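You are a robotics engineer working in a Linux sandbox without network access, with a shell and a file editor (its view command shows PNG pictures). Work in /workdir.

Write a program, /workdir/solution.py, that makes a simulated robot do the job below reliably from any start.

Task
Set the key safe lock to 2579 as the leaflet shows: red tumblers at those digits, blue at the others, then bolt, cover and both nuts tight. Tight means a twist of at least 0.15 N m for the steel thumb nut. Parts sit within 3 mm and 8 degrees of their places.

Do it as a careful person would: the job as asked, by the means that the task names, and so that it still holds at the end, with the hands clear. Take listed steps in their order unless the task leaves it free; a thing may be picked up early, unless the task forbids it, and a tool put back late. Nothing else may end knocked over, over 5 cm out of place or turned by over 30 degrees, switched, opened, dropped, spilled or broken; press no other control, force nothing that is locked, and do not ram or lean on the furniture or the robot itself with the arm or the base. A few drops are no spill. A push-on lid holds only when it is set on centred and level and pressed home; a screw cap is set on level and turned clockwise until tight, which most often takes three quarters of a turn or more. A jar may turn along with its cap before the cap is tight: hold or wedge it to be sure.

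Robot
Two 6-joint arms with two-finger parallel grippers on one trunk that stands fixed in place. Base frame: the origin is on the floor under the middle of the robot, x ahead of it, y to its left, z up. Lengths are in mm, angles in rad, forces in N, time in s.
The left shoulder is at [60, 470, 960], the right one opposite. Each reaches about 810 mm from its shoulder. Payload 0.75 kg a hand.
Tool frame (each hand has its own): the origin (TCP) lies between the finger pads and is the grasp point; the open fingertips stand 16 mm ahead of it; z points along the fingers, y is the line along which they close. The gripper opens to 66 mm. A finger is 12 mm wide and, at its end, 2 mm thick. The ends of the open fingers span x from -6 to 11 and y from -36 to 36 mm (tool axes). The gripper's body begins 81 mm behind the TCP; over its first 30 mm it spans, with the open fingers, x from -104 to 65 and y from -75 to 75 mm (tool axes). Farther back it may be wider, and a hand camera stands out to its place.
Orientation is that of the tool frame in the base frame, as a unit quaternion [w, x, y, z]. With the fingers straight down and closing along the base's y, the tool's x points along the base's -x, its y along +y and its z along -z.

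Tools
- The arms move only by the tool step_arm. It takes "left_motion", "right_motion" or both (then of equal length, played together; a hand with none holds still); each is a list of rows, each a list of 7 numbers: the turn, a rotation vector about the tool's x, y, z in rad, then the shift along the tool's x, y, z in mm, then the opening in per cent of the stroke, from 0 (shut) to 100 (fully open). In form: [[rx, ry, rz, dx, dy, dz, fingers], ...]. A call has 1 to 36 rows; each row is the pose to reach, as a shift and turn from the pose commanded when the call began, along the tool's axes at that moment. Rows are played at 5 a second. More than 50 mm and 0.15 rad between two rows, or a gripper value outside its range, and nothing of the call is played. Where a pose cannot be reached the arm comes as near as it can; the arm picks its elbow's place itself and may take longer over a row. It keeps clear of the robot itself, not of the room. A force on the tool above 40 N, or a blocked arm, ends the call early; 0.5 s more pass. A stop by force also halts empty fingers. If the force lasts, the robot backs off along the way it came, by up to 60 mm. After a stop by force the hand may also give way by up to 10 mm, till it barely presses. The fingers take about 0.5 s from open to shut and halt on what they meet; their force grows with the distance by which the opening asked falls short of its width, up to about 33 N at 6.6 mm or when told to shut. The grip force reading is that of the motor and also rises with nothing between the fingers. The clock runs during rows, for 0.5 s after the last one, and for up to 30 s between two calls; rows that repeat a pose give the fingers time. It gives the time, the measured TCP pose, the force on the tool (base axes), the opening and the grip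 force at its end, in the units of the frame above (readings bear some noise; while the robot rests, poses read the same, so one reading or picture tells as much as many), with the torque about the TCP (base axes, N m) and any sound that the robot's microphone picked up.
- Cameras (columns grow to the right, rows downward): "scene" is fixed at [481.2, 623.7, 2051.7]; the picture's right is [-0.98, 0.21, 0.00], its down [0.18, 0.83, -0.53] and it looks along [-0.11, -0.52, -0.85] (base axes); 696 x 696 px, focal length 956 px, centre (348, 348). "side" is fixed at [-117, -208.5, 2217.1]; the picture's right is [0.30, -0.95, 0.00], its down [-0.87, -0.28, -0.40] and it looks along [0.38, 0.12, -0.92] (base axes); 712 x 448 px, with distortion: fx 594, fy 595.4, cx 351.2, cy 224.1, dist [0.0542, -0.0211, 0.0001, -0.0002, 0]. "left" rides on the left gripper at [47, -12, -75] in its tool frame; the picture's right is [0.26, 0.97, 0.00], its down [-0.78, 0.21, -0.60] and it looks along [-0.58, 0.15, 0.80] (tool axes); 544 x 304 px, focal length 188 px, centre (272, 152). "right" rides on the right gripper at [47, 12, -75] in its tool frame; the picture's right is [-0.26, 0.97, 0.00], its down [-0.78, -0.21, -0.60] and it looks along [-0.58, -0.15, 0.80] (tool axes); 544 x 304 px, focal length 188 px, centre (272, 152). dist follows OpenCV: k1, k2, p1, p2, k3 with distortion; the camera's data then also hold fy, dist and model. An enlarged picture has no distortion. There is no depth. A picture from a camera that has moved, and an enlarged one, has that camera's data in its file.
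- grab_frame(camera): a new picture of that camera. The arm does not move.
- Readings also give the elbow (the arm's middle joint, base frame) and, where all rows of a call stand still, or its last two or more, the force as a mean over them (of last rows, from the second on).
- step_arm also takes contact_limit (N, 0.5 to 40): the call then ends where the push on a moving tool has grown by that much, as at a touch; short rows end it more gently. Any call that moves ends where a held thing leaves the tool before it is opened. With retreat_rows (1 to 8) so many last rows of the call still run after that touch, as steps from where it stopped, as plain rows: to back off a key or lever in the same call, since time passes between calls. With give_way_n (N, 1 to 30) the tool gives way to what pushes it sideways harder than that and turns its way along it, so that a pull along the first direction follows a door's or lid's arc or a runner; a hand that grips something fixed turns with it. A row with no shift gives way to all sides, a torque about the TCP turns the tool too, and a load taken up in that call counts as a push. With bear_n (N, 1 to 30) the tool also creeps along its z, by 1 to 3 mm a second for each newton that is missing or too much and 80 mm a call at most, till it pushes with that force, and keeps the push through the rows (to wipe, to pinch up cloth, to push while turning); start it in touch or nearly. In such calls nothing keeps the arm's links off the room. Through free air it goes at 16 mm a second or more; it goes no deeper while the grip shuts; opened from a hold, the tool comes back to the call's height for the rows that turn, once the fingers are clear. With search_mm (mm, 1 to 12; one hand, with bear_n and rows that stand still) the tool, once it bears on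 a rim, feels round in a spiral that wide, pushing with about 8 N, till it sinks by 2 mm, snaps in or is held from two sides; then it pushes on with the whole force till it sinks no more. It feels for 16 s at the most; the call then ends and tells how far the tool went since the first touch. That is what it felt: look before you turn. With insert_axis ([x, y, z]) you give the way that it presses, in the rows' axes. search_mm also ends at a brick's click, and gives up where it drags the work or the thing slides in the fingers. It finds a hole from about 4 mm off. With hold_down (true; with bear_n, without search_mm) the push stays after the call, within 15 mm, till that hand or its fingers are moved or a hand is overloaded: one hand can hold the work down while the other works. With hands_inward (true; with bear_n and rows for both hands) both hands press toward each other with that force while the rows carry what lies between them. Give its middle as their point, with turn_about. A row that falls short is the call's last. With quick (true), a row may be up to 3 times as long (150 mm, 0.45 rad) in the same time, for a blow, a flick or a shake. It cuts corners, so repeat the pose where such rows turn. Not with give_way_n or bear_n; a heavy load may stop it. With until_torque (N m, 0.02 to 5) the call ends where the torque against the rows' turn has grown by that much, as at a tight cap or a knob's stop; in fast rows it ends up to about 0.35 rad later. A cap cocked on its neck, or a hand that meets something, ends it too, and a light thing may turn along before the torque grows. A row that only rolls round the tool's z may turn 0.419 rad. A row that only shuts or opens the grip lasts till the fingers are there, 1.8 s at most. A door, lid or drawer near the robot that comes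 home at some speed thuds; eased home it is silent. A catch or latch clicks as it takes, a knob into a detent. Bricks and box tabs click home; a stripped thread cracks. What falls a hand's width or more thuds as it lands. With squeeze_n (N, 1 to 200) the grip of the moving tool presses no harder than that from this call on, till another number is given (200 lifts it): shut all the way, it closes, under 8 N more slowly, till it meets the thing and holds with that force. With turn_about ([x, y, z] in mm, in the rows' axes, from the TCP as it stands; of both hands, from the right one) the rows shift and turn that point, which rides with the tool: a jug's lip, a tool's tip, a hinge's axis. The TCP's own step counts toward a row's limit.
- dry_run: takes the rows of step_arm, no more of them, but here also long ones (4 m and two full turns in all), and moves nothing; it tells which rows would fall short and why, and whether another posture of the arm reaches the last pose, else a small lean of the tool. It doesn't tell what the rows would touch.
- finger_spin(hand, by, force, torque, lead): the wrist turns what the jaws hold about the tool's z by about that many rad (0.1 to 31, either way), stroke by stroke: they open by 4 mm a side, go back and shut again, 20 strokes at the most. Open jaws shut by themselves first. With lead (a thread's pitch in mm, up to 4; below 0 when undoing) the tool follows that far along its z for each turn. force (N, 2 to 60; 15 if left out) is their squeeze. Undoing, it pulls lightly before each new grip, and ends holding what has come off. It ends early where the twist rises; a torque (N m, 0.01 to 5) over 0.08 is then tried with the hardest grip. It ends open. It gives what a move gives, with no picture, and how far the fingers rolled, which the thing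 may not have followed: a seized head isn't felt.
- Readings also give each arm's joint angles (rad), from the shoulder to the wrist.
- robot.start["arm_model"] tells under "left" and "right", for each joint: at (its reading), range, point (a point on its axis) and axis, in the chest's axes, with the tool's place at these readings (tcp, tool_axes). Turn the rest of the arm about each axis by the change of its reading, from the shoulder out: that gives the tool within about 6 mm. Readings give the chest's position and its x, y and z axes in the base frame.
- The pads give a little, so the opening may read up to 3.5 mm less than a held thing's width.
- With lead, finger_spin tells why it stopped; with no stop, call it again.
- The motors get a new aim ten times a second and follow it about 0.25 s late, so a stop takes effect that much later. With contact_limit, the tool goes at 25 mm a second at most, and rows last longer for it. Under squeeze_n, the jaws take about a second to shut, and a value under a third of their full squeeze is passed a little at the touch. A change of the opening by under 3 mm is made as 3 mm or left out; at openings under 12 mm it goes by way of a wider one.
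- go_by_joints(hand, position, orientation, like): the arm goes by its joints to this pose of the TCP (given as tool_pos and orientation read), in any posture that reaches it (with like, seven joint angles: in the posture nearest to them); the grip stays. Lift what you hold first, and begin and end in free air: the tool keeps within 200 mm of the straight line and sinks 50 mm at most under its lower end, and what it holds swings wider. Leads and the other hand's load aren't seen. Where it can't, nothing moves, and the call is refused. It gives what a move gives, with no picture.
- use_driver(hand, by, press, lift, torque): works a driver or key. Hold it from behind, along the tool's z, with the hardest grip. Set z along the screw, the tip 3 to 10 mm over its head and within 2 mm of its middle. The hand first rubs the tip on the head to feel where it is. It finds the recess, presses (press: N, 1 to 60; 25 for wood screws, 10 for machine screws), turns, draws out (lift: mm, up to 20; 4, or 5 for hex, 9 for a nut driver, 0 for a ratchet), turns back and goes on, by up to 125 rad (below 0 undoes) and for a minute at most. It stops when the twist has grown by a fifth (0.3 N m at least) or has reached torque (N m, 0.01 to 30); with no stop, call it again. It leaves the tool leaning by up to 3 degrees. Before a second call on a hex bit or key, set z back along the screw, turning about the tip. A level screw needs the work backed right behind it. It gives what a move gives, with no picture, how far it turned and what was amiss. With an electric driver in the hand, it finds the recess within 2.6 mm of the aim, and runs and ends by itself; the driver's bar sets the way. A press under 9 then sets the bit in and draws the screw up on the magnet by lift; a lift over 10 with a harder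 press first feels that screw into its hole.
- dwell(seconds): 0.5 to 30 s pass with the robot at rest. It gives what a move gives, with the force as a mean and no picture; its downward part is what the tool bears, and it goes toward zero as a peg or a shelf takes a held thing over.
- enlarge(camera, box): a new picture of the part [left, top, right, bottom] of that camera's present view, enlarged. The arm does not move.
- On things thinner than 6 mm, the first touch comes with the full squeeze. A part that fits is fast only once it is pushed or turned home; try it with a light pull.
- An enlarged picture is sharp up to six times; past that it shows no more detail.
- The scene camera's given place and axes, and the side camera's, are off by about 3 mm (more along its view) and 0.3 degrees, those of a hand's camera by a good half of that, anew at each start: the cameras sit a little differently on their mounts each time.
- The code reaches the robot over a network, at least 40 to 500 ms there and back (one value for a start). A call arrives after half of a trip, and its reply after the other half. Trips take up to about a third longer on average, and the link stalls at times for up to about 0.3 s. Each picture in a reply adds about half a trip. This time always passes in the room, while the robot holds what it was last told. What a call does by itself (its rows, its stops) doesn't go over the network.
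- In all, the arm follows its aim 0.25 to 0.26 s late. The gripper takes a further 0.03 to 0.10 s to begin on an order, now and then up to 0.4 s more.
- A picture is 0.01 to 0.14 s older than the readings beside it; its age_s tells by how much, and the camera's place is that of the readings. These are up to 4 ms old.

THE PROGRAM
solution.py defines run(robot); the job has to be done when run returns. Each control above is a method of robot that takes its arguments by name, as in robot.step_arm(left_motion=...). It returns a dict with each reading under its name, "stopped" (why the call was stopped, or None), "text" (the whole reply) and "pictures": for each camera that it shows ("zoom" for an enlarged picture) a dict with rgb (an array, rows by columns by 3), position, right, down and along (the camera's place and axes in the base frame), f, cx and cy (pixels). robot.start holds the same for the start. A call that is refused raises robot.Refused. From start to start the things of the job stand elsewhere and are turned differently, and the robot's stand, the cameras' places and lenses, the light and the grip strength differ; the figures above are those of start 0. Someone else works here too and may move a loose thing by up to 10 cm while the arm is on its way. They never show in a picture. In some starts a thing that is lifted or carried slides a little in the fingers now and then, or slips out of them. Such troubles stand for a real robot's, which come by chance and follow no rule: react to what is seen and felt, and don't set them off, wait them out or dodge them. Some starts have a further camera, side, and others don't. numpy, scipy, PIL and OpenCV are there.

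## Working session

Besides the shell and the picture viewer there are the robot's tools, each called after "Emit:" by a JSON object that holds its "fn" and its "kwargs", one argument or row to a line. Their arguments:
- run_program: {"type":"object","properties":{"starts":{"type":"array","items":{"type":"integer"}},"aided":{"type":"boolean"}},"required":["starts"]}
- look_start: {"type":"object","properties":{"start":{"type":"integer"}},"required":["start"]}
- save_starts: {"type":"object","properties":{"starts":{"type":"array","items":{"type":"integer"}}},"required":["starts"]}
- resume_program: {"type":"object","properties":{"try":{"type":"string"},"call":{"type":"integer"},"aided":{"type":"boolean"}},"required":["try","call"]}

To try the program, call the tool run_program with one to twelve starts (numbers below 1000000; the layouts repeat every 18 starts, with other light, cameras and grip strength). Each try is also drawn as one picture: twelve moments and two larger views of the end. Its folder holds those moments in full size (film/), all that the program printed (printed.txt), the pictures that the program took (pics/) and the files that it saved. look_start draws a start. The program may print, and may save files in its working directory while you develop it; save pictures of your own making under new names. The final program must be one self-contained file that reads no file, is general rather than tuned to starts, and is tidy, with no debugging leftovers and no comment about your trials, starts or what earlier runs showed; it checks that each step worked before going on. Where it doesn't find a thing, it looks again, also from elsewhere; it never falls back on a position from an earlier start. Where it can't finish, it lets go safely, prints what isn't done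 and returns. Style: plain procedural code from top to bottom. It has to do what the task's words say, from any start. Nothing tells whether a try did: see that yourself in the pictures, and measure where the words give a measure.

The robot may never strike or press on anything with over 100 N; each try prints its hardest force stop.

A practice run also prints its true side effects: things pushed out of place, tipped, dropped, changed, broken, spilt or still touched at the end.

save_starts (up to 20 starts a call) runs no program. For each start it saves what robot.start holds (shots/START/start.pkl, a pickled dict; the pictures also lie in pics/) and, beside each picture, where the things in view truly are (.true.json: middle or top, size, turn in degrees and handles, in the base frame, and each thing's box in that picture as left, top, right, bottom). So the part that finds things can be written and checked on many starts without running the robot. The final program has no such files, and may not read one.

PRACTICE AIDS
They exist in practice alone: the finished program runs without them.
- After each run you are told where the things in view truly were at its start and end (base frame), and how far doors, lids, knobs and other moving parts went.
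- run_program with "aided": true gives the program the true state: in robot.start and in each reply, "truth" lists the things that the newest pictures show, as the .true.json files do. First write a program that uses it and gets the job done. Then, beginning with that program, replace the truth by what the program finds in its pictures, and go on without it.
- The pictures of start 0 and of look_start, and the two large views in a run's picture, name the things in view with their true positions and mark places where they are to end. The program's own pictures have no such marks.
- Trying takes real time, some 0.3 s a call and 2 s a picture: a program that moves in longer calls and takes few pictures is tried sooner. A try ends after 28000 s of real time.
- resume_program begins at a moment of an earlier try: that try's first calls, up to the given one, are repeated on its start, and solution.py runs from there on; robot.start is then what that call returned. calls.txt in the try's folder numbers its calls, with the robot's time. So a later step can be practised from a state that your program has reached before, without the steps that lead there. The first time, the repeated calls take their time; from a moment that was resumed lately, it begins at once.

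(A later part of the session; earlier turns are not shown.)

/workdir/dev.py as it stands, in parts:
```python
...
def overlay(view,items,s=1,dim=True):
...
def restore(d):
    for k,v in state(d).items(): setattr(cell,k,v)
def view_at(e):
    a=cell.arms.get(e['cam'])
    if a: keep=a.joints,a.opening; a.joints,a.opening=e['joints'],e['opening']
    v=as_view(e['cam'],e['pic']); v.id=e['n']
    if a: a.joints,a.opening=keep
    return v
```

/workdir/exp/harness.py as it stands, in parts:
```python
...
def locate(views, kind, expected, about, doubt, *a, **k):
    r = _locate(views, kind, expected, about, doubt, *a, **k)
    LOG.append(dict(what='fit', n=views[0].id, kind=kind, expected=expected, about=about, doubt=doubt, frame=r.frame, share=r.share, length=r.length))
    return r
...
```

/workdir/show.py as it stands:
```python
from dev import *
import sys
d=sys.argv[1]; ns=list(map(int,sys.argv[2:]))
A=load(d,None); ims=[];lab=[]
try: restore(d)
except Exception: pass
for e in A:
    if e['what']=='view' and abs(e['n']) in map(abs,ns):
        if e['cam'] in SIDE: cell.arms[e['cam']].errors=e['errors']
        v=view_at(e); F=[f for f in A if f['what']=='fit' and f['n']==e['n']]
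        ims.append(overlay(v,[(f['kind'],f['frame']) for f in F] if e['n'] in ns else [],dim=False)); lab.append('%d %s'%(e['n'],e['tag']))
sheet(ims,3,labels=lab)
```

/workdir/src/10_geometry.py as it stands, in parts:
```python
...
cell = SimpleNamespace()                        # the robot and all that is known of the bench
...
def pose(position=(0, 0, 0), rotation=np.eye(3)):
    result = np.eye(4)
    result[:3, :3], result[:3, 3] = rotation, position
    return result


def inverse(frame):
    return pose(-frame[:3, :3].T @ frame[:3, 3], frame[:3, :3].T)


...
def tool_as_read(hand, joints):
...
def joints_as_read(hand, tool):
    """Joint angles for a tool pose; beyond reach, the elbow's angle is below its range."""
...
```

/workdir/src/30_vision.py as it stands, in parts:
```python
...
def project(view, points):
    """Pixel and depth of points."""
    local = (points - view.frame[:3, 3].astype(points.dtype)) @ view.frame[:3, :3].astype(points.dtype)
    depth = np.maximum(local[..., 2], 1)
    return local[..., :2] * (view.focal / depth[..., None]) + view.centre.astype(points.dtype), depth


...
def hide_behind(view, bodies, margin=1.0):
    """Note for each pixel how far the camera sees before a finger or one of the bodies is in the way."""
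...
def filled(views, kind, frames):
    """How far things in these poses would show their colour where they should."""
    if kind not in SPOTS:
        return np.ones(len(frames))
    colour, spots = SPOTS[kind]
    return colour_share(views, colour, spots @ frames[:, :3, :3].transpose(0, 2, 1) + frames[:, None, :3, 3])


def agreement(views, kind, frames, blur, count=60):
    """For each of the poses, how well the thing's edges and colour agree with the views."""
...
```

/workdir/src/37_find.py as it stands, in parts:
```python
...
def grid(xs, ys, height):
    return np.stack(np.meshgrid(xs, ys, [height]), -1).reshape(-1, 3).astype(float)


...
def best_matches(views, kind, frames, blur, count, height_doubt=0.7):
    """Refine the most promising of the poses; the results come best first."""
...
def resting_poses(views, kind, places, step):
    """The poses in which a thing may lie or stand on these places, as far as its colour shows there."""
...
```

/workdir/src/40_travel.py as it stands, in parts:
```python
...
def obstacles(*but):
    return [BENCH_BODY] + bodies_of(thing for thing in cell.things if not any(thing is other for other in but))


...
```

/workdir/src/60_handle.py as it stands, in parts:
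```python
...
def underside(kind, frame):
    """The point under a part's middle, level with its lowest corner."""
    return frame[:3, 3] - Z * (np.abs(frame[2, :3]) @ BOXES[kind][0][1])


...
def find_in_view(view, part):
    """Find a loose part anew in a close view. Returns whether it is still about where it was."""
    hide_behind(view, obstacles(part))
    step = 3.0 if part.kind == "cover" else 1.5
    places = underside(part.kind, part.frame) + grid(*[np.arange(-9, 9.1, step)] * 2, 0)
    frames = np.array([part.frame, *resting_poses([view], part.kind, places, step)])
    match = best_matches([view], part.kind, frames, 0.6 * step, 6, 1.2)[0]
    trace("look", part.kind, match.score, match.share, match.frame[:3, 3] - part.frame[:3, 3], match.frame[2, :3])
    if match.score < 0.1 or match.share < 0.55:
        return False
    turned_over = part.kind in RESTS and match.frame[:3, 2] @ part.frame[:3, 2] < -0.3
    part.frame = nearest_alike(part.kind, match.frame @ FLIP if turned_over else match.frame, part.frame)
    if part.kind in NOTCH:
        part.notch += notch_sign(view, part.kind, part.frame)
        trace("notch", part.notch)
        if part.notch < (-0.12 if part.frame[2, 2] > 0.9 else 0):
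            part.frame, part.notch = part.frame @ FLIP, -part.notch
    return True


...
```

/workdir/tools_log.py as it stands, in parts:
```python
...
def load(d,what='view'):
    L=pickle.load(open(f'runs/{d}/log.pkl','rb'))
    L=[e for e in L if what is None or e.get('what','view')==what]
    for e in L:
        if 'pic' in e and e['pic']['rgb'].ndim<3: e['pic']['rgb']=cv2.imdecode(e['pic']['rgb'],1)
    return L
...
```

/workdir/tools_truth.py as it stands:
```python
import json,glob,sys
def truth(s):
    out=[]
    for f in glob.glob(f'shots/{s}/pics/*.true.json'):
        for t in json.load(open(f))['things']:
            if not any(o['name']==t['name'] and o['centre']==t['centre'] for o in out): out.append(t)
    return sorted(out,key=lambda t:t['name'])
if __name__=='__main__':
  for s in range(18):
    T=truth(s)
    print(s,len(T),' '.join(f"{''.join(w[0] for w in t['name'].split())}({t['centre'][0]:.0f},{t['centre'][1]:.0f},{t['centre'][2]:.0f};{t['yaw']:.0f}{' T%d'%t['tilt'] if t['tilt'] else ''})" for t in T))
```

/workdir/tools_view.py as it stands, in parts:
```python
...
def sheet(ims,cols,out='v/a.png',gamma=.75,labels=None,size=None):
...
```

```bash
cd /workdir && cat tools_log.py; cat > t30.py <<'E'
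from dev import *
import sys
d=sys.argv[1]; a,b=int(sys.argv[2]),int(sys.argv[3]); h=sys.argv[4] if len(sys.argv)>4 else 'right'
np.set_printoptions(precision=3)
A=load(d,None)
calls=[e for e in A if e['what']=='call']
for e,nx in zip(calls,calls[1:]):
    if a<=e['n']<=b and e['name']=='step_arm':
        r=e['reply']; J=np.array(r[h+'_joint angles']); aim=nx['aims'][h]
        w,x,y,z=r[h+'_orientation']; T=pose(r[h+'_tool_pos'],Rotation.from_quat([x,y,z,w]).as_matrix()); j=joints_as_read(h,T)
        print(e['n'],'aim',aim[1:5],'j',j[1:5],'read',J[1:],'d',(tool_as_read(h,aim)[:3,3]-T[:3,3]).round(1),[k for k in r if 'reach' in k])
E
python t30.py 019_start13 572 640; python - <<'E'
import pickle
A=pickle.load(open('/workdir/runs/019_start13/log.pkl','rb'))
for e in A:
    if e['what']=='call' and e['n'] in (620,): print(e['reply']['text'])
E
```

```text
import pickle,cv2,numpy as np,sys,glob
from tools_view import *
def load(d,what='view'):
    L=pickle.load(open(f'runs/{d}/log.pkl','rb'))
    L=[e for e in L if what is None or e.get('what','view')==what]
    for e in L:
        if 'pic' in e and e['pic']['rgb'].ndim<3: e['pic']['rgb']=cv2.imdecode(e['pic']['rgb'],1)
    return L
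def state(d): return pickle.load(open(f'runs/{d}/state.pkl','rb'))
572 aim [0.825 0.52  0.071 1.671] j [0.823 0.5   0.077 1.68 ] read [0.826 0.    0.497 0.079 1.681 2.342] d [ 0.3 -1.2 -6.9] []
575 aim [0.962 0.297 0.074 1.812] j [0.978 0.251 0.079 1.834] read [0.979 0.    0.25  0.079 1.833 2.351] d [-0.2 -0.7 -4. ] []
576 aim [0.962 0.297 0.072 1.821] j [0.962 0.302 0.081 1.818] read [0.97  0.    0.288 0.08  1.822 2.347] d [ 0.2 -0.4  1.2] []
577 aim [0.962 0.297 0.072 1.805] j [0.967 0.275 0.079 1.816] read [0.977 0.    0.255 0.079 1.826 2.344] d [-0.1 -0.4 -3.4] []
578 aim [0.962 0.297 0.071 1.817] j [0.976 0.258 0.075 1.836] read [0.983 0.    0.248 0.077 1.84  2.349] d [-0.6 -0.1 -3.3] []
579 aim [0.962 0.297 0.073 1.819] j [0.989 0.244 0.08  1.841] read [1.007 0.    0.209 0.08  1.857 2.347] d [-1.1 -1.3  0.1] []
582 aim [0.995 0.231 0.081 1.843] j [0.98  0.252 0.084 1.832] read [0.991 0.    0.23  0.086 1.841 2.344] d [-0.   0.2 -2.8] []
583 aim [0.995 0.231 0.083 1.828] j [1.006 0.226 0.084 1.827] read [1.018 0.    0.202 0.084 1.838 2.349] d [-1.  -0.1  4.7] []
584 aim [1.011 0.213 0.084 1.861] j [0.95  0.324 0.089 1.8  ] read [0.949 0.    0.33  0.087 1.796 2.346] d [-0.2  0.3 -3.2] []
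585 aim [1.029 0.195 0.083 1.879] j [1.018 0.197 0.085 1.876] read [1.002 0.    0.232 0.086 1.855 2.351] d [-0.8 -0.  -5.3] []
586 aim [1.021 0.196 0.084 1.871] j [1.002 0.228 0.086 1.85 ] read [1.016 0.    0.201 0.087 1.862 2.347] d [-0.9 -0.4 -2.2] []
587 aim [1.024 0.179 0.085 1.878] j [0.976 0.258 0.086 1.834] read [0.993 0.    0.225 0.087 1.85  2.346] d [-0.4 -0.2 -4.9] []
588 aim [1.024 0.179 0.083 1.859] j [0.979 0.26  0.088 1.819] read [0.981 0.    0.258 0.087 1.817 2.344] d [ 0.5  0.2 -2.4] []
589 aim [1.024 0.179 0.082 1.862] j [0.975 0.293 0.087 1.799] read [0.977 0.    0.291 0.087 1.799 2.344] d [ 0.1 -0.7  4.9] []
590 aim [1.042 0.161 0.083 1.914] j [1.006 0.228 0.089 1.879] read [1.005 0.    0.232 0.089 1.874 2.351] d [ 0.3 -0.5 -1.3] []
591 aim [1.042 0.143 0.081 1.903] j [0.991 0.239 0.084 1.853] read [1.004 0.    0.216 0.086 1.864 2.349] d [-0.2 -0.3 -1.8] []
592 aim [1.042 0.143 0.083 1.882] j [1.002 0.241 0.084 1.831] read [1.019 0.    0.206 0.086 1.847 2.347] d [-0.4 -0.4  4.8] []
593 aim [1.051 0.125 0.085 1.911] j [0.973 0.285 0.09  1.83 ] read [0.969 0.    0.297 0.089 1.822 2.346] d [ 0.2 -0.2  1. ] []
596 aim [1.051 0.125 0.086 1.882] j [1.017 0.197 0.091 1.847] read [1.004 0.    0.229 0.091 1.831 2.34 ] d [-0.1 -0.2  1.3] []
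597 aim [1.016 0.216 0.075 1.851] j [0.985 0.269 0.079 1.82 ] read [1.007 0.    0.225 0.08  1.841 2.342] d [-0.5 -0.2 -2.8] []
598 aim [0.998 0.234 0.075 1.84 ] j [1.012 0.197 0.08  1.85 ] read [1.005 0.    0.215 0.082 1.84  2.347] d [-1.1 -1.7 -2.7] []
599 aim [0.998 0.234 0.073 1.881] j [1.011 0.203 0.076 1.896] read [0.986 0.    0.255 0.077 1.868 2.342] d [-0.2 -0.1 -1.7] []
600 aim [0.998 0.234 0.075 1.86 ] j [1.013 0.197 0.08  1.879] read [0.99  0.    0.246 0.08  1.854 2.346] d [-0.  -0.1 -2.2] []
601 aim [0.998 0.234 0.075 1.85 ] j [0.981 0.264 0.08  1.837] read [0.981 0.    0.269 0.079 1.833 2.34 ] d [ 0.4  0.4 -1.1] []
602 aim [0.998 0.234 0.074 1.83 ] j [0.971 0.308 0.079 1.789] read [0.974 0.    0.304 0.08  1.791 2.339] d [-0.1 -0.1  5.7] []
603 aim [0.98  0.252 0.075 1.824] j [0.976 0.247 0.082 1.825] read [0.976 0.    0.248 0.082 1.822 2.344] d [ 0.1 -0.4 -4. ] []
604 aim [0.98  0.252 0.075 1.844] j [1.004 0.197 0.083 1.868] read [1.004 0.    0.201 0.082 1.864 2.347] d [-0.4 -0.8 -2.2] []
605 aim [0.98  0.252 0.075 1.851] j [0.977 0.247 0.078 1.852] read [0.977 0.    0.248 0.079 1.85  2.342] d [-0.4  0.2 -3.5] []
606 aim [0.98  0.252 0.077 1.83 ] j [0.977 0.263 0.082 1.824] read [1.009 0.    0.202 0.082 1.854 2.346] d [-0.2  0.   1.2] []
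607 aim [0.98  0.252 0.077 1.829] j [1.011 0.197 0.082 1.854] read [1.009 0.    0.202 0.08  1.848 2.342] d [-0.7 -0.4  1.8] []
610 aim [1.021 0.161 0.063 1.856] j [0.978 0.251 0.067 1.809] read [0.97  0.    0.267 0.066 1.799 2.34 ] d [-0.7  0.5  0.9] []
611 aim [1.038 0.143 0.064 1.874] j [0.977 0.257 0.069 1.812] read [0.988 0.    0.237 0.068 1.82  2.347] d [-0.3 -0.7 -3.3] []
612 aim [1.056 0.125 0.063 1.892] j [0.971 0.284 0.066 1.809] read [0.97  0.    0.286 0.068 1.806 2.347] d [-0.3 -0.1 -4.2] []
613 aim [1.074 0.107 0.065 1.91 ] j [1.017 0.214 0.069 1.858] read [0.995 0.    0.26  0.07  1.831 2.351] d [-0.  -0.1 -2.6] []
614 aim [1.068 0.098 0.064 1.917] j [1.016 0.197 0.07  1.866] read [1.007 0.    0.218 0.068 1.854 2.346] d [-0.6 -0.6 -2.1] []
615 aim [1.063 0.099 0.063 1.919] j [0.985 0.258 0.069 1.836] read [0.974 0.    0.281 0.068 1.822 2.347] d [-0.7 -0.7  0.2] []
616 aim [1.076 0.081 0.063 1.937] j [0.986 0.258 0.067 1.847] read [1.011 0.    0.209 0.068 1.871 2.351] d [-0.6 -0.5 -1.8] []
617 aim [1.089 0.063 0.064 1.951] j [0.989 0.261 0.065 1.848] read [1.023 0.    0.195 0.066 1.88  2.349] d [-1.8 -0.6 -1.7] []
618 aim [1.1   0.045 0.066 1.964] j [0.998 0.237 0.065 1.867] read [1.    0.    0.236 0.066 1.866 2.347] d [-1.3 -0.9 -4.9] []
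619 aim [1.106 0.027 0.067 1.966] j [0.974 0.278 0.071 1.84 ] read [0.97  0.    0.286 0.072 1.834 2.347] d [-0.6 -1.5 -5.3] []
620 aim [1.124 0.009 0.066 1.984] j [0.985 0.282 0.067 1.848] read [0.988 0.    0.279 0.068 1.848 2.34 ] d [-0.9 -1.3 -3. ] []
621 aim [ 1.138 -0.009  0.067  1.997] j [0.967 0.32  0.069 1.833] read [0.97  0.    0.314 0.068 1.834 2.346] d [-1.2 -1.1 -5.3] []
624 aim [ 1.158 -0.027  0.041  2.03 ] j [0.978 0.297 0.042 1.869] read [0.965 0.    0.325 0.042 1.852 2.347] d [ -2.1  -1.5 -12.3] []
625 aim [ 1.176 -0.045  0.041  2.04 ] j [0.96  0.333 0.042 1.851] read [0.96  0.    0.335 0.044 1.848 2.342] d [ -2.3  -1.6 -17.6] []
626 aim [ 1.194 -0.063  0.042  2.058] j [0.929 0.396 0.043 1.823] read [0.93  0.    0.394 0.044 1.822 2.342] d [ -2.4  -2.  -22.1] []
627 aim [ 1.212 -0.081  0.041  2.076] j [0.906 0.44  0.043 1.801] read [0.908 0.    0.44  0.044 1.799 2.344] d [ -3.3  -2.7 -27.3] []
628 aim [ 1.23  -0.099  0.041  2.094] j [0.916 0.42  0.043 1.821] read [0.916 0.    0.424 0.044 1.817 2.346] d [ -4.   -4.1 -32.6] []
629 aim [ 1.248 -0.117  0.041  2.112] j [0.906 0.443 0.043 1.818] read [0.909 0.    0.44  0.042 1.817 2.346] d [ -4.2  -4.4 -36.6] []
630 aim [ 1.266 -0.135  0.04   2.13 ] j [0.894 0.482 0.039 1.802] read [0.892 0.    0.487 0.04  1.796 2.342] d [ -5.   -4.7 -37.5] []
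631 aim [ 1.284 -0.153  0.042  2.148] j [0.897 0.493 0.041 1.805] read [0.899 0.    0.492 0.042 1.805 2.344] d [ -5.6  -5.1 -37.6] []
632 aim [0.892 0.499 0.043 1.81 ] j [0.892 0.499 0.043 1.81 ] read [0.892 0.    0.503 0.044 1.806 2.344] d [-0. -0. -0.] []
635 aim [ 1.038  0.199 -0.042  1.948] j [ 1.006  0.245 -0.044  1.921] read [ 1.009  0.     0.241 -0.042  1.922  2.347] d [ 0.4 -1.1 -4.9] []
636 aim [ 1.056  0.181 -0.041  1.964] j [ 1.009  0.271 -0.041  1.919] read [ 1.005  0.     0.279 -0.04   1.913  2.347] d [ 2.6 -1.9 -1.2] []
637 aim [ 1.073  0.163 -0.042  1.982] j [ 1.016  0.265 -0.038  1.93 ] read [ 1.012  0.     0.274 -0.037  1.923  2.349] d [ 3.7 -3.2 -4.1] []
638 aim [ 1.087  0.145 -0.045  1.993] j [ 0.988  0.323 -0.038  1.901] read [ 0.998  0.     0.305 -0.038  1.909  2.344] d [ 4.  -3.1 -5.4] []
639 aim [ 1.105  0.127 -0.047  2.011] j [ 0.976  0.348 -0.042  1.894] read [ 0.976  0.     0.349 -0.042  1.892  2.347] d [  3.8  -3.4 -10.3] []
640 aim [ 1.123  0.109 -0.048  2.029] j [ 1.024  0.253 -0.043  1.956] read [ 1.007  0.     0.288 -0.044  1.936  2.346] d [  2.4  -3.4 -15.4] []
time: 1212.4
left_tool_pos: [247.9, 470.6, 1101.0]
left_orientation: [0.004, -0.003, 1.0, -0.008]
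left_wrist_force: [0.4, 0.0, -0.3]
left_wrist_torque: [0.03, 0.04, 0.03]
left_opening: 18.6
left_grasp_force: 0.0
left_joint angles: [-0.019, -0.559, 0.0, 1.946, 0.016, 1.749, -0.014]
left_elbow: [-48.0, 468.0, 1246.0]
right_tool_pos: [450.9, -48.8, 966.1]
right_orientation: [-0.032, 0.69, 0.723, 0.013]
right_wrist_force: [-7.8, -7.9, -2.3]
right_wrist_torque: [0.11, -0.18, -0.04]
right_opening: 10.6
right_grasp_force: 33.1
right_joint angles: [0.799, 0.988, 0.0, 0.279, 0.068, 1.848, 2.34]
right_elbow: [257.0, -267.1, 1076.2]
right joints allow a turn about the tool's z of: [0.698, -5.411]
chest position: [-0.1, -0.0, 960.1]
chest axes: [[1.0, 0.0, 0.0], [0.0, 1.0, 0.0], [0.0, 0.0, 1.0]]
```

```bash
cd /workdir && python show.py 019_start11 96 104 110 307 313 323 535 543 194
```

```text
(no output)
```

View /workdir/v/a.png

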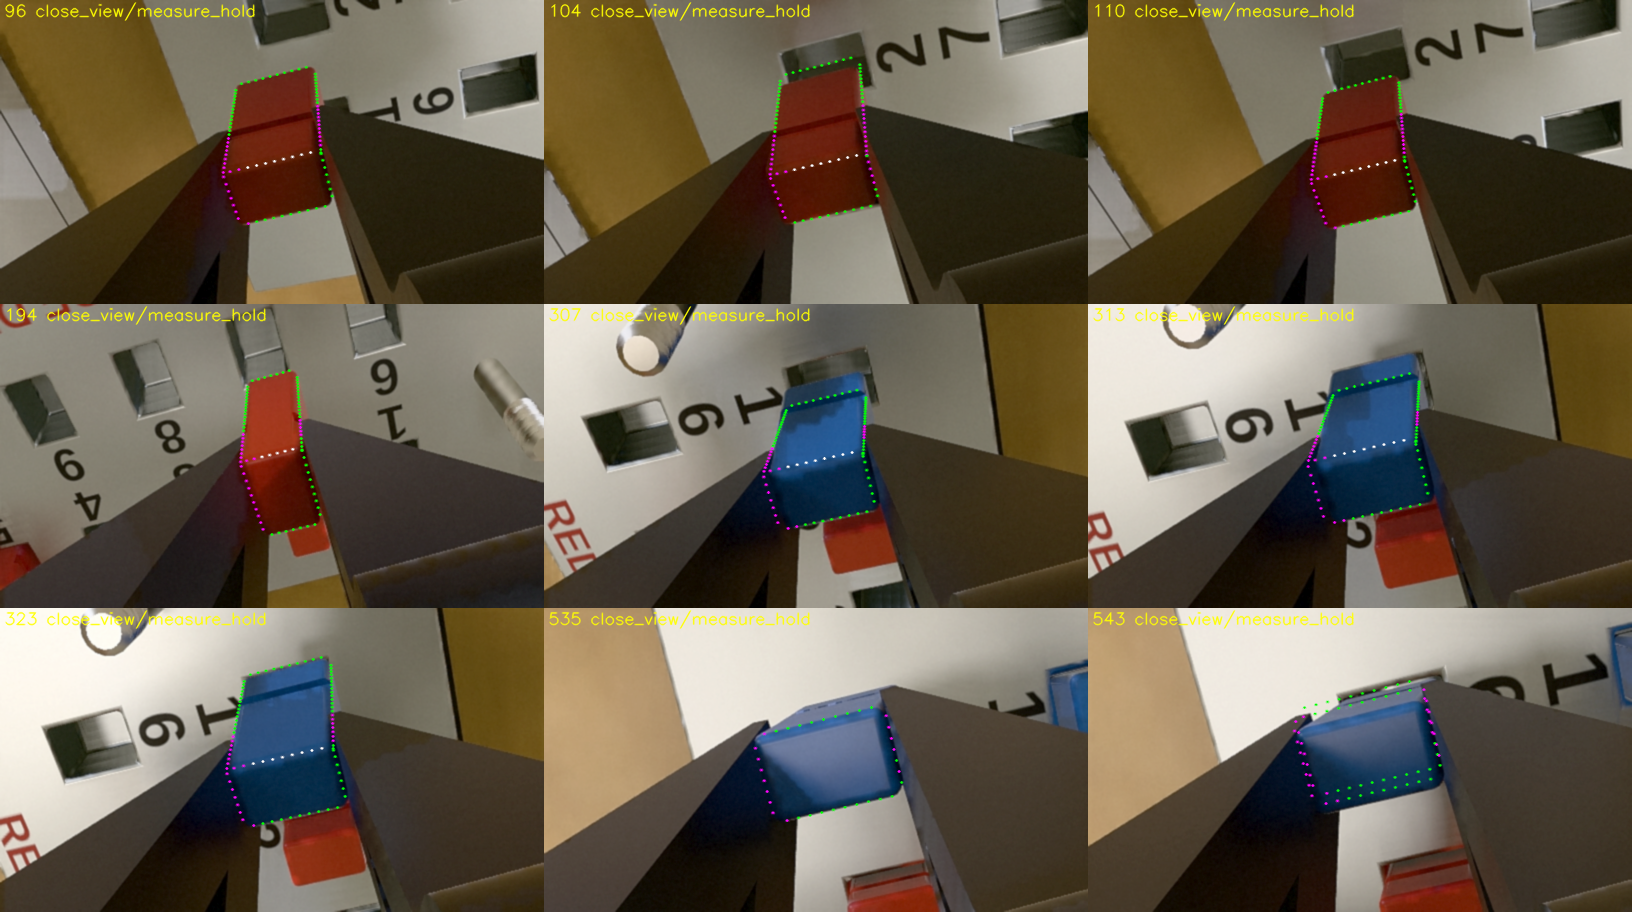

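```bash
cd /workdir && python show.py 019_start13 291 354 514 760 418 122 136 151 233 265 844 925 && cp v/a.png v/b.png
```

```text
(no output)
```

View /workdir/v/b.png

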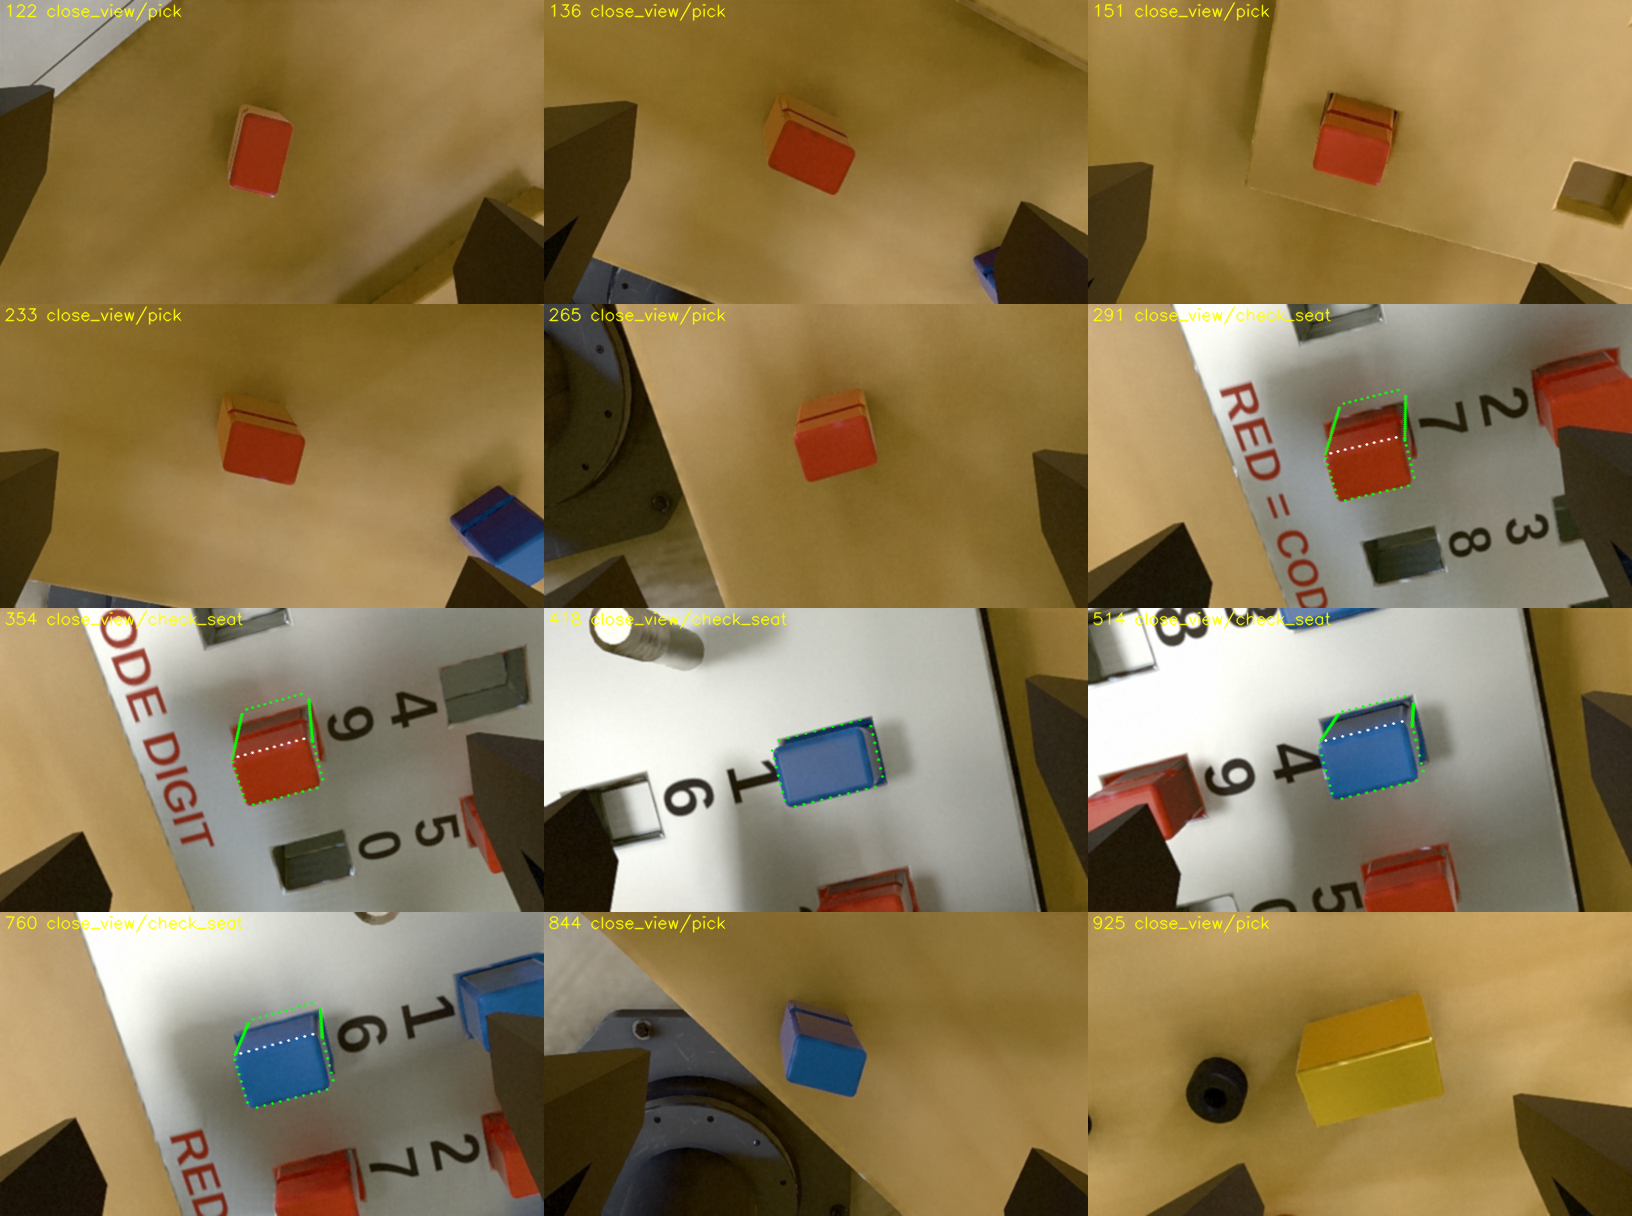

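```bash
cd /workdir && python - <<'E'
import re
p='src/10_geometry.py'; s=open(p).read()
s=s.replace('''def inverse(frame):
    return pose(-frame[:3, :3].T @ frame[:3, 3], frame[:3, :3].T)
''','''def inverse(frame):
    return np.linalg.inv(frame)
''')
open(p,'w').write(s)
E
cat > t31.py <<'E'
# replay find_in_view on logged close looks
from dev import *
import sys
trace=lambda *a: print('   ',*[round(float(x),2) if isinstance(x,(float,np.floating)) else x for x in a])
import dev; dev.trace=trace
d=sys.argv[1]; ns=list(map(int,sys.argv[2:]))
A=load(d,None); restore(d); ims=[];lab=[]
for e in A:
    if e['what']=='view' and e['tag']=='close_view/pick' and (not ns or e['n'] in ns):
        cell.arms[e['cam']].errors=e['errors']; cell.things=[SimpleNamespace(**t) for t in e['things']]; cell.door=cell.things[0]
        v=view_at(e)
        part=min([t for t in cell.things if t.kind in('red','blue','bolt','nut','cover')],key=lambda t:np.linalg.norm(project(v,t.frame[None,:3,3].astype(float))[0][0]-np.array(v.size)/2))
        print(e['n'],end=''); ok=find_in_view(v,part)
        ims.append(overlay(v,[(part.kind,part.frame)],dim=False)); lab.append('%d %s'%(e['n'],ok))
sheet(ims[:12],3,labels=lab)
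E
sed -i 's/if match.score < 0.1 or match.share < 0.55:/if match.score < 0.1:/' src/60_handle.py; python t31.py 019_start13 122 136 151 233 265 844 925 941 472 941 689 1215
```

```text
122    look red 0.29 0.5 [-0.    0.28  0.02] [-0.  0.  1.]
    notch 0.0
136    look red 0.13 0.36 [-2.71 -0.8   0.27] [0. 0. 1.]
    notch 0.0
151    look red 0.12 0.53 [ 1.74 -3.53 -0.3 ] [0. 0. 1.]
    notch 0.0
233    look red 0.17 0.32 [-0.79  0.61 -0.09] [0. 0. 1.]
    notch 0.0
265    look red 0.28 0.53 [ 2.55  2.13 -0.4 ] [0. 0. 1.]
    notch 0.0
472    look blue 0.27 0.76 [ 2.36 -0.61  0.05] [0. 0. 1.]
    notch 0.34
689    look blue 0.13 0.98 [ 2.23 -0.65  0.99] [-0.  0.  1.]
    notch 0.0
844    look blue 0.3 0.51 [ 3.19 -0.7  -0.27] [ 0. -0.  1.]
    notch 0.37
925    look bolt 0.32 0.44 [-0.04  2.66 -1.79] [-1. -0.  0.]
941    look bolt 0.31 0.21 [-2.26  1.18  0.42] [ 0. -0.  1.]
1215    look nut 0.48 0.77 [-0.65  0.7   0.96] [ 0. -0.  1.]
```

View /workdir/v/a.png

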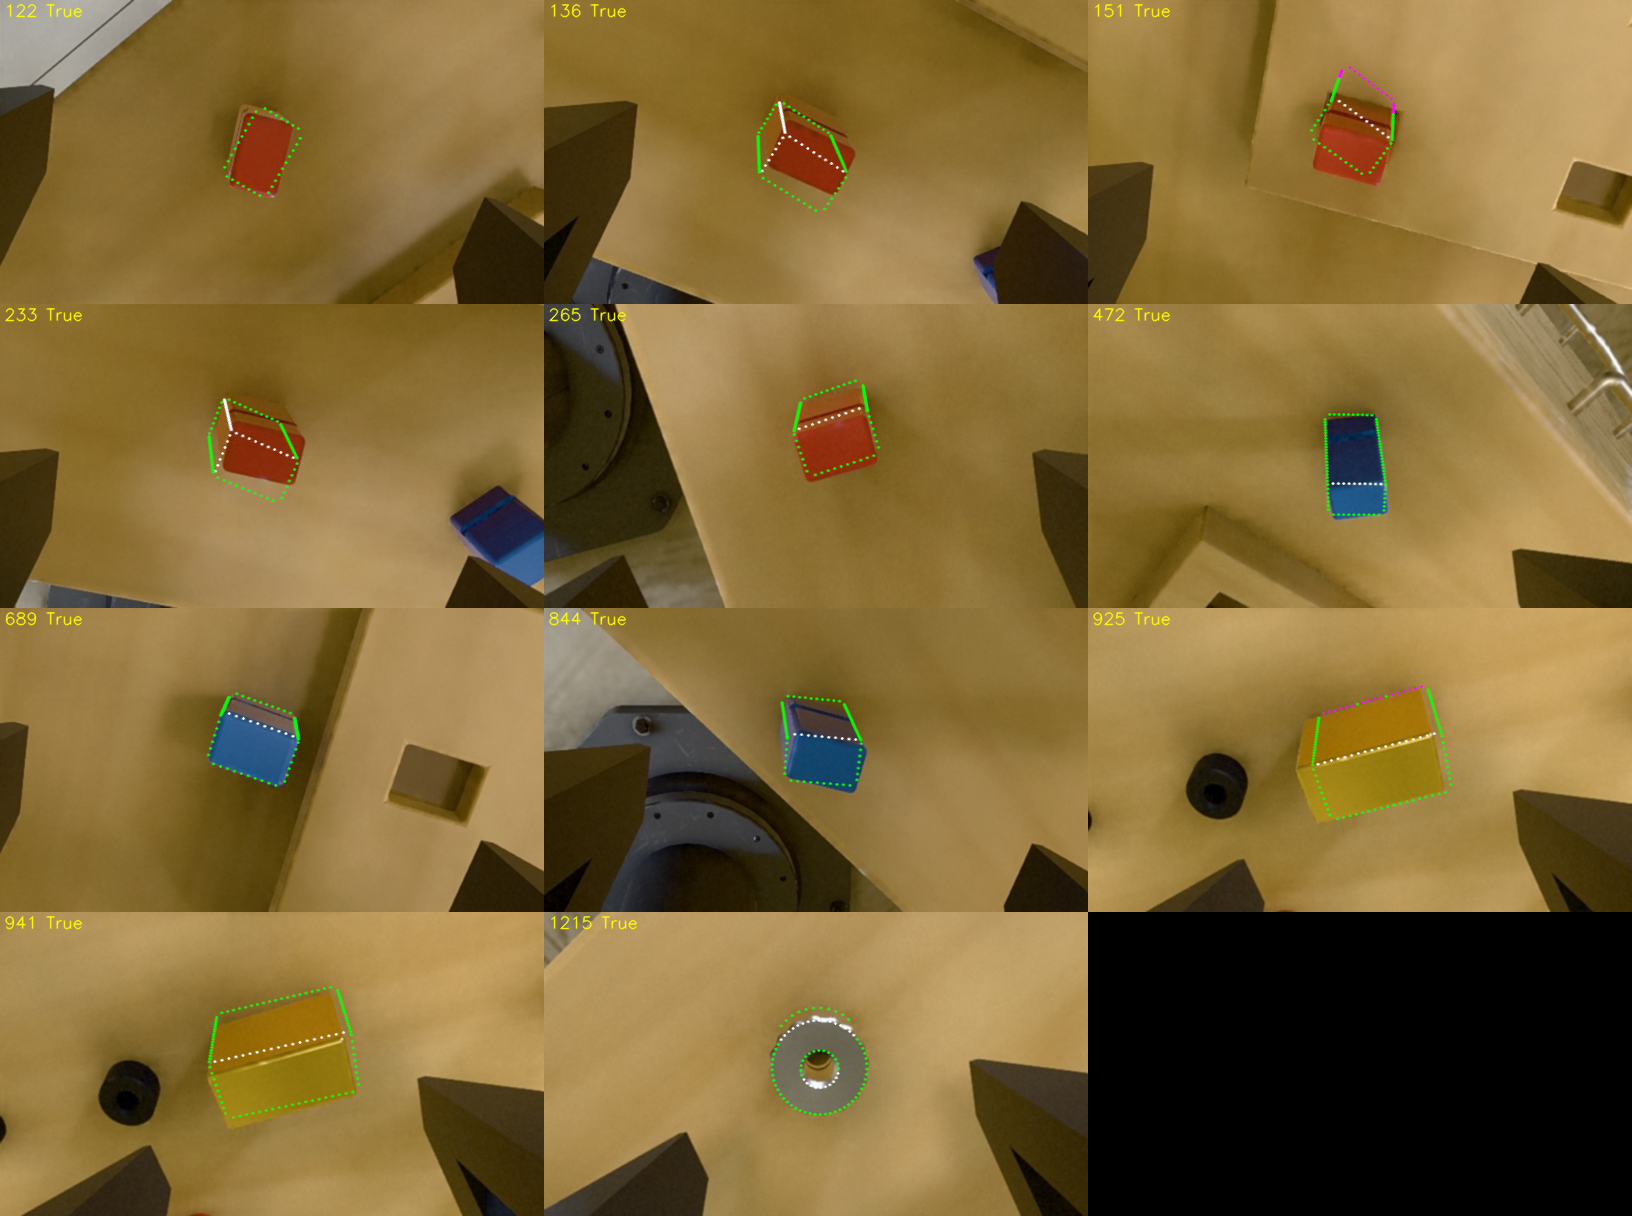

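```bash
cd /workdir && cat > t32.py <<'E'
from dev import *
import sys,time
def looks(d):
    A=load(d,None); restore(d)
    for e in A:
        if e['what']=='view' and e['tag']=='close_view/pick' and e['n']<1130:
            cell.arms[e['cam']].errors=e['errors']; cell.things=[SimpleNamespace(**t) for t in e['things']]; cell.door=cell.things[0]
            v=view_at(e)
            part=min([t for t in cell.things if t.kind in('red','blue','bolt','nut','cover')],key=lambda t:np.linalg.norm(project(v,t.frame[None,:3,3].astype(float))[0][0]-np.array(v.size)/2))
            hide_behind(v,obstacles(part)); yield e['n'],v,part
if __name__=='__main__':
  for d in sys.argv[1:]:
    for n,v,part in looks(d):
        step = 3.0 if part.kind == "cover" else 1.5
        places = underside(part.kind, part.frame) + grid(*[np.arange(-9, 9.1, step)] * 2, 0)
        frames = np.array([part.frame, *resting_poses([v], part.kind, places, step)])
        t=time.time(); M=best_matches([v], part.kind, frames, 0.6 * step, 6, 1.2); t1=time.time()-t
        t=time.time(); L=locate([v],part.kind,part.frame.astype(float),pose(part.frame[:3,3]),[2.5,2.5,1,.006,.006,.08],1.0,6); t2=time.time()-t
        print(n,part.kind,len(frames),'old %.2f %.2f'%(M[0].share,M[0].score),'bestshare %.2f'%max(m.share for m in M),'locate %.2f'%L.share,L.change*[1,1,1,1e3,1e3,1e3],'score %.2f fill %.2f'%(agreement([v],part.kind,[L.frame],.45,300)[0],filled([v],part.kind,L.frame[None])[0]),'%.1f %.1f'%(t1,t2))
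E
python t32.py 019_start13 019_start11
```

```text
86 red 1532 old 1.00 0.30 bestshare 1.00 locate 1.00 [   2.7     0.33    1.05    0.31    1.33 -130.74] score 0.30 fill 0.89 0.1 0.1
122 red 1134 old 0.50 0.29 bestshare 1.00 locate 1.00 [-0.28  0.78 -0.92 -0.07 -0.2  -2.46] score 0.22 fill 0.91 0.0 0.1
136 red 1878 old 0.36 0.13 bestshare 0.85 locate 0.89 [  -0.34   -0.98   -0.22    3.02    2.76 -148.81] score 0.12 fill 0.81 0.1 0.1
151 red 1888 old 0.53 0.12 bestshare 1.00 locate 1.00 [ 0.96 -0.99  0.84 -0.5   3.92 16.62] score 0.11 fill 0.88 0.1 0.1
167 red 2660 old 0.91 0.37 bestshare 0.98 locate 1.00 [  0.66   1.15  -0.73   0.22  -6.1  -51.5 ] score 0.38 fill 0.91 0.1 0.1
193 red 3016 old 0.84 0.35 bestshare 0.86 locate 0.86 [ 2.18 -0.01 -0.65  1.62  4.41  2.17] score 0.33 fill 0.91 0.1 0.1
233 red 2029 old 0.32 0.17 bestshare 0.61 locate 0.88 [ 1.35 -0.22 -0.23  3.24  4.07  9.14] score 0.08 fill 0.77 0.1 0.1
265 red 2523 old 0.53 0.28 bestshare 1.00 locate 0.98 [  2.22   1.4    1.02  -0.36   5.94 -23.99] score 0.22 fill 0.91 0.1 0.1
296 red 1846 old 0.78 0.23 bestshare 1.00 locate 1.00 [ -0.28  -0.56   0.6   -1.19   5.2  -74.68] score 0.14 fill 0.88 0.1 0.1
324 red 2384 old 0.82 0.23 bestshare 0.89 locate 0.93 [ 1.84  1.33  0.23 -1.76 -4.26 -7.45] score 0.21 fill 0.91 0.1 0.1
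359 blue 1047 old 0.97 0.36 bestshare 1.00 locate 1.00 [ -1.05   0.13  -0.45  -0.01  -0.19 111.07] score 0.34 fill 0.91 0.0 0.1
387 blue 1072 old 0.86 0.48 bestshare 0.97 locate 0.91 [ 2.72  0.24  0.48  0.01  0.22 41.62] score 0.49 fill 0.91 0.0 0.1
439 blue 2500 old 0.99 0.36 bestshare 0.99 locate 1.00 [ 2.37  1.71  0.53  5.01  4.89 13.26] score 0.34 fill 0.91 0.1 0.1
472 blue 3337 old 0.76 0.27 bestshare 0.94 locate 0.96 [   2.36   -0.05    0.3     0.84    2.76 -152.14] score 0.27 fill 0.91 0.1 0.1
476 blue 1592 old 0.81 0.32 bestshare 0.81 locate 0.85 [ -0.63   0.45   0.47  -1.59  -0.11 106.97] score 0.33 fill 0.78 0.1 0.1
537 blue 1436 old 1.00 0.17 bestshare 1.00 locate 1.00 [ -1.32  -0.6    0.69  -0.62   4.49 -32.88] score 0.16 fill 0.83 0.0 0.1
562 blue 2617 old 1.00 0.36 bestshare 1.00 locate 1.00 [2.07 1.31 0.28 4.31 3.23 9.26] score 0.36 fill 0.91 0.1 0.1
689 blue 1630 old 0.98 0.13 bestshare 0.98 locate 0.96 [  2.2   -0.63   0.91   0.97   5.04 -59.41] score 0.11 fill 0.81 0.1 0.1
718 blue 2057 old 0.91 0.26 bestshare 0.91 locate 0.97 [  1.5    0.34  -0.71   6.46   6.17 -30.72] score 0.24 fill 0.73 0.1 0.1
764 blue 3140 old 0.92 0.36 bestshare 0.92 locate 0.95 [ 0.31  0.03  0.33  2.33  2.56 22.12] score 0.35 fill 0.89 0.1 0.1
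844 blue 2529 old 0.51 0.30 bestshare 0.90 locate 0.92 [  3.09  -1.42  -0.06   4.01   5.53 -40.67] score 0.26 fill 0.82 0.1 0.1
860 blue 2352 old 0.84 0.30 bestshare 0.90 locate 0.94 [  1.05  -0.88  -0.54   0.24   6.93 -18.94] score 0.28 fill 0.77 0.1 0.1
890 blue 2439 old 0.98 0.27 bestshare 0.99 locate 0.98 [ 3.5  -1.26  0.21  1.9   1.34  0.65] score 0.24 fill 0.91 0.1 0.1
925 bolt 12657 old 0.44 0.32 bestshare 0.99 locate 0.98 [-0.21 -0.08 -0.52 -2.56  4.84 -5.33] score 0.27 fill 0.91 0.2 0.1
941 bolt 12656 old 0.21 0.31 bestshare 0.98 locate 0.97 [-0.19  0.04  0.13 -3.46  3.39  8.67] score 0.26 fill 0.91 0.2 0.1
981 cover 3088 old 0.97 0.46 bestshare 0.99 locate 0.99 [-0.39  0.07  0.15 -0.72  3.7   5.4 ] score 0.39 fill 0.88 0.1 0.1
1089 cover 3087 old 0.87 0.48 bestshare 0.87 locate 0.93 [-0.3  -0.23  0.19  3.69 -7.59  1.42] score 0.42 fill 0.88 0.1 0.1
1129 nut 134 old 0.80 0.54 bestshare 0.80 locate 0.90 [0.22 0.61 1.19 0.83 0.42 0.01] score 0.55 fill 0.90 0.0 0.1
85 red 3269 old 0.95 0.28 bestshare 0.95 locate 0.97 [ 0.57 -0.97 -1.03  4.04  5.32 11.6 ] score 0.28 fill 0.88 0.1 0.1
130 red 3362 old 0.78 0.33 bestshare 0.91 locate 0.94 [ 0.67 -1.09 -1.26  3.21  5.53 11.3 ] score 0.29 fill 0.91 0.1 0.1
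182 red 1903 old 0.98 0.37 bestshare 0.98 locate 0.98 [   0.38   -0.37    0.17   -3.12   -1.93 -123.08] score 0.37 fill 0.91 0.1 0.1
218 red 1335 old 0.92 0.25 bestshare 0.95 locate 0.96 [  0.39  -0.53   0.18   0.33  -0.46 -60.74] score 0.25 fill 0.74 0.0 0.1
245 red 1861 old 0.90 0.30 bestshare 0.97 locate 0.97 [-0.51 -1.21 -0.64 -0.13  4.37 -6.  ] score 0.30 fill 0.76 0.1 0.1
284 blue 1784 old 0.88 0.20 bestshare 0.88 locate 0.92 [ 0.42 -0.82 -0.95  0.14  3.07 11.25] score 0.20 fill 0.57 0.1 0.1
342 blue 3278 old 1.00 0.31 bestshare 1.00 locate 1.00 [ -0.18  -0.28  -1.05  -1.4    0.49 -37.27] score 0.31 fill 0.91 0.1 0.1
382 blue 2989 old 0.96 0.37 bestshare 0.96 locate 0.97 [  0.12  -0.51  -0.79   2.12  -1.29 -33.94] score 0.37 fill 0.91 0.1 0.1
468 blue 1170 old 1.00 0.24 bestshare 1.00 locate 1.00 [ -0.11  -0.07   0.91   0.34   0.13 -88.1 ] score 0.23 fill 0.84 0.0 0.1
522 blue 824 old 1.00 0.32 bestshare 1.00 locate 0.94 [  0.1   -0.05   0.52  -0.08  -0.02 -36.75] score 0.22 fill 0.88 0.0 0.1
604 blue 1327 old 0.80 0.23 bestshare 0.89 locate 0.91 [  0.23  -0.44  -0.58   0.79   1.21 -55.54] score 0.20 fill 0.62 0.1 0.1
```

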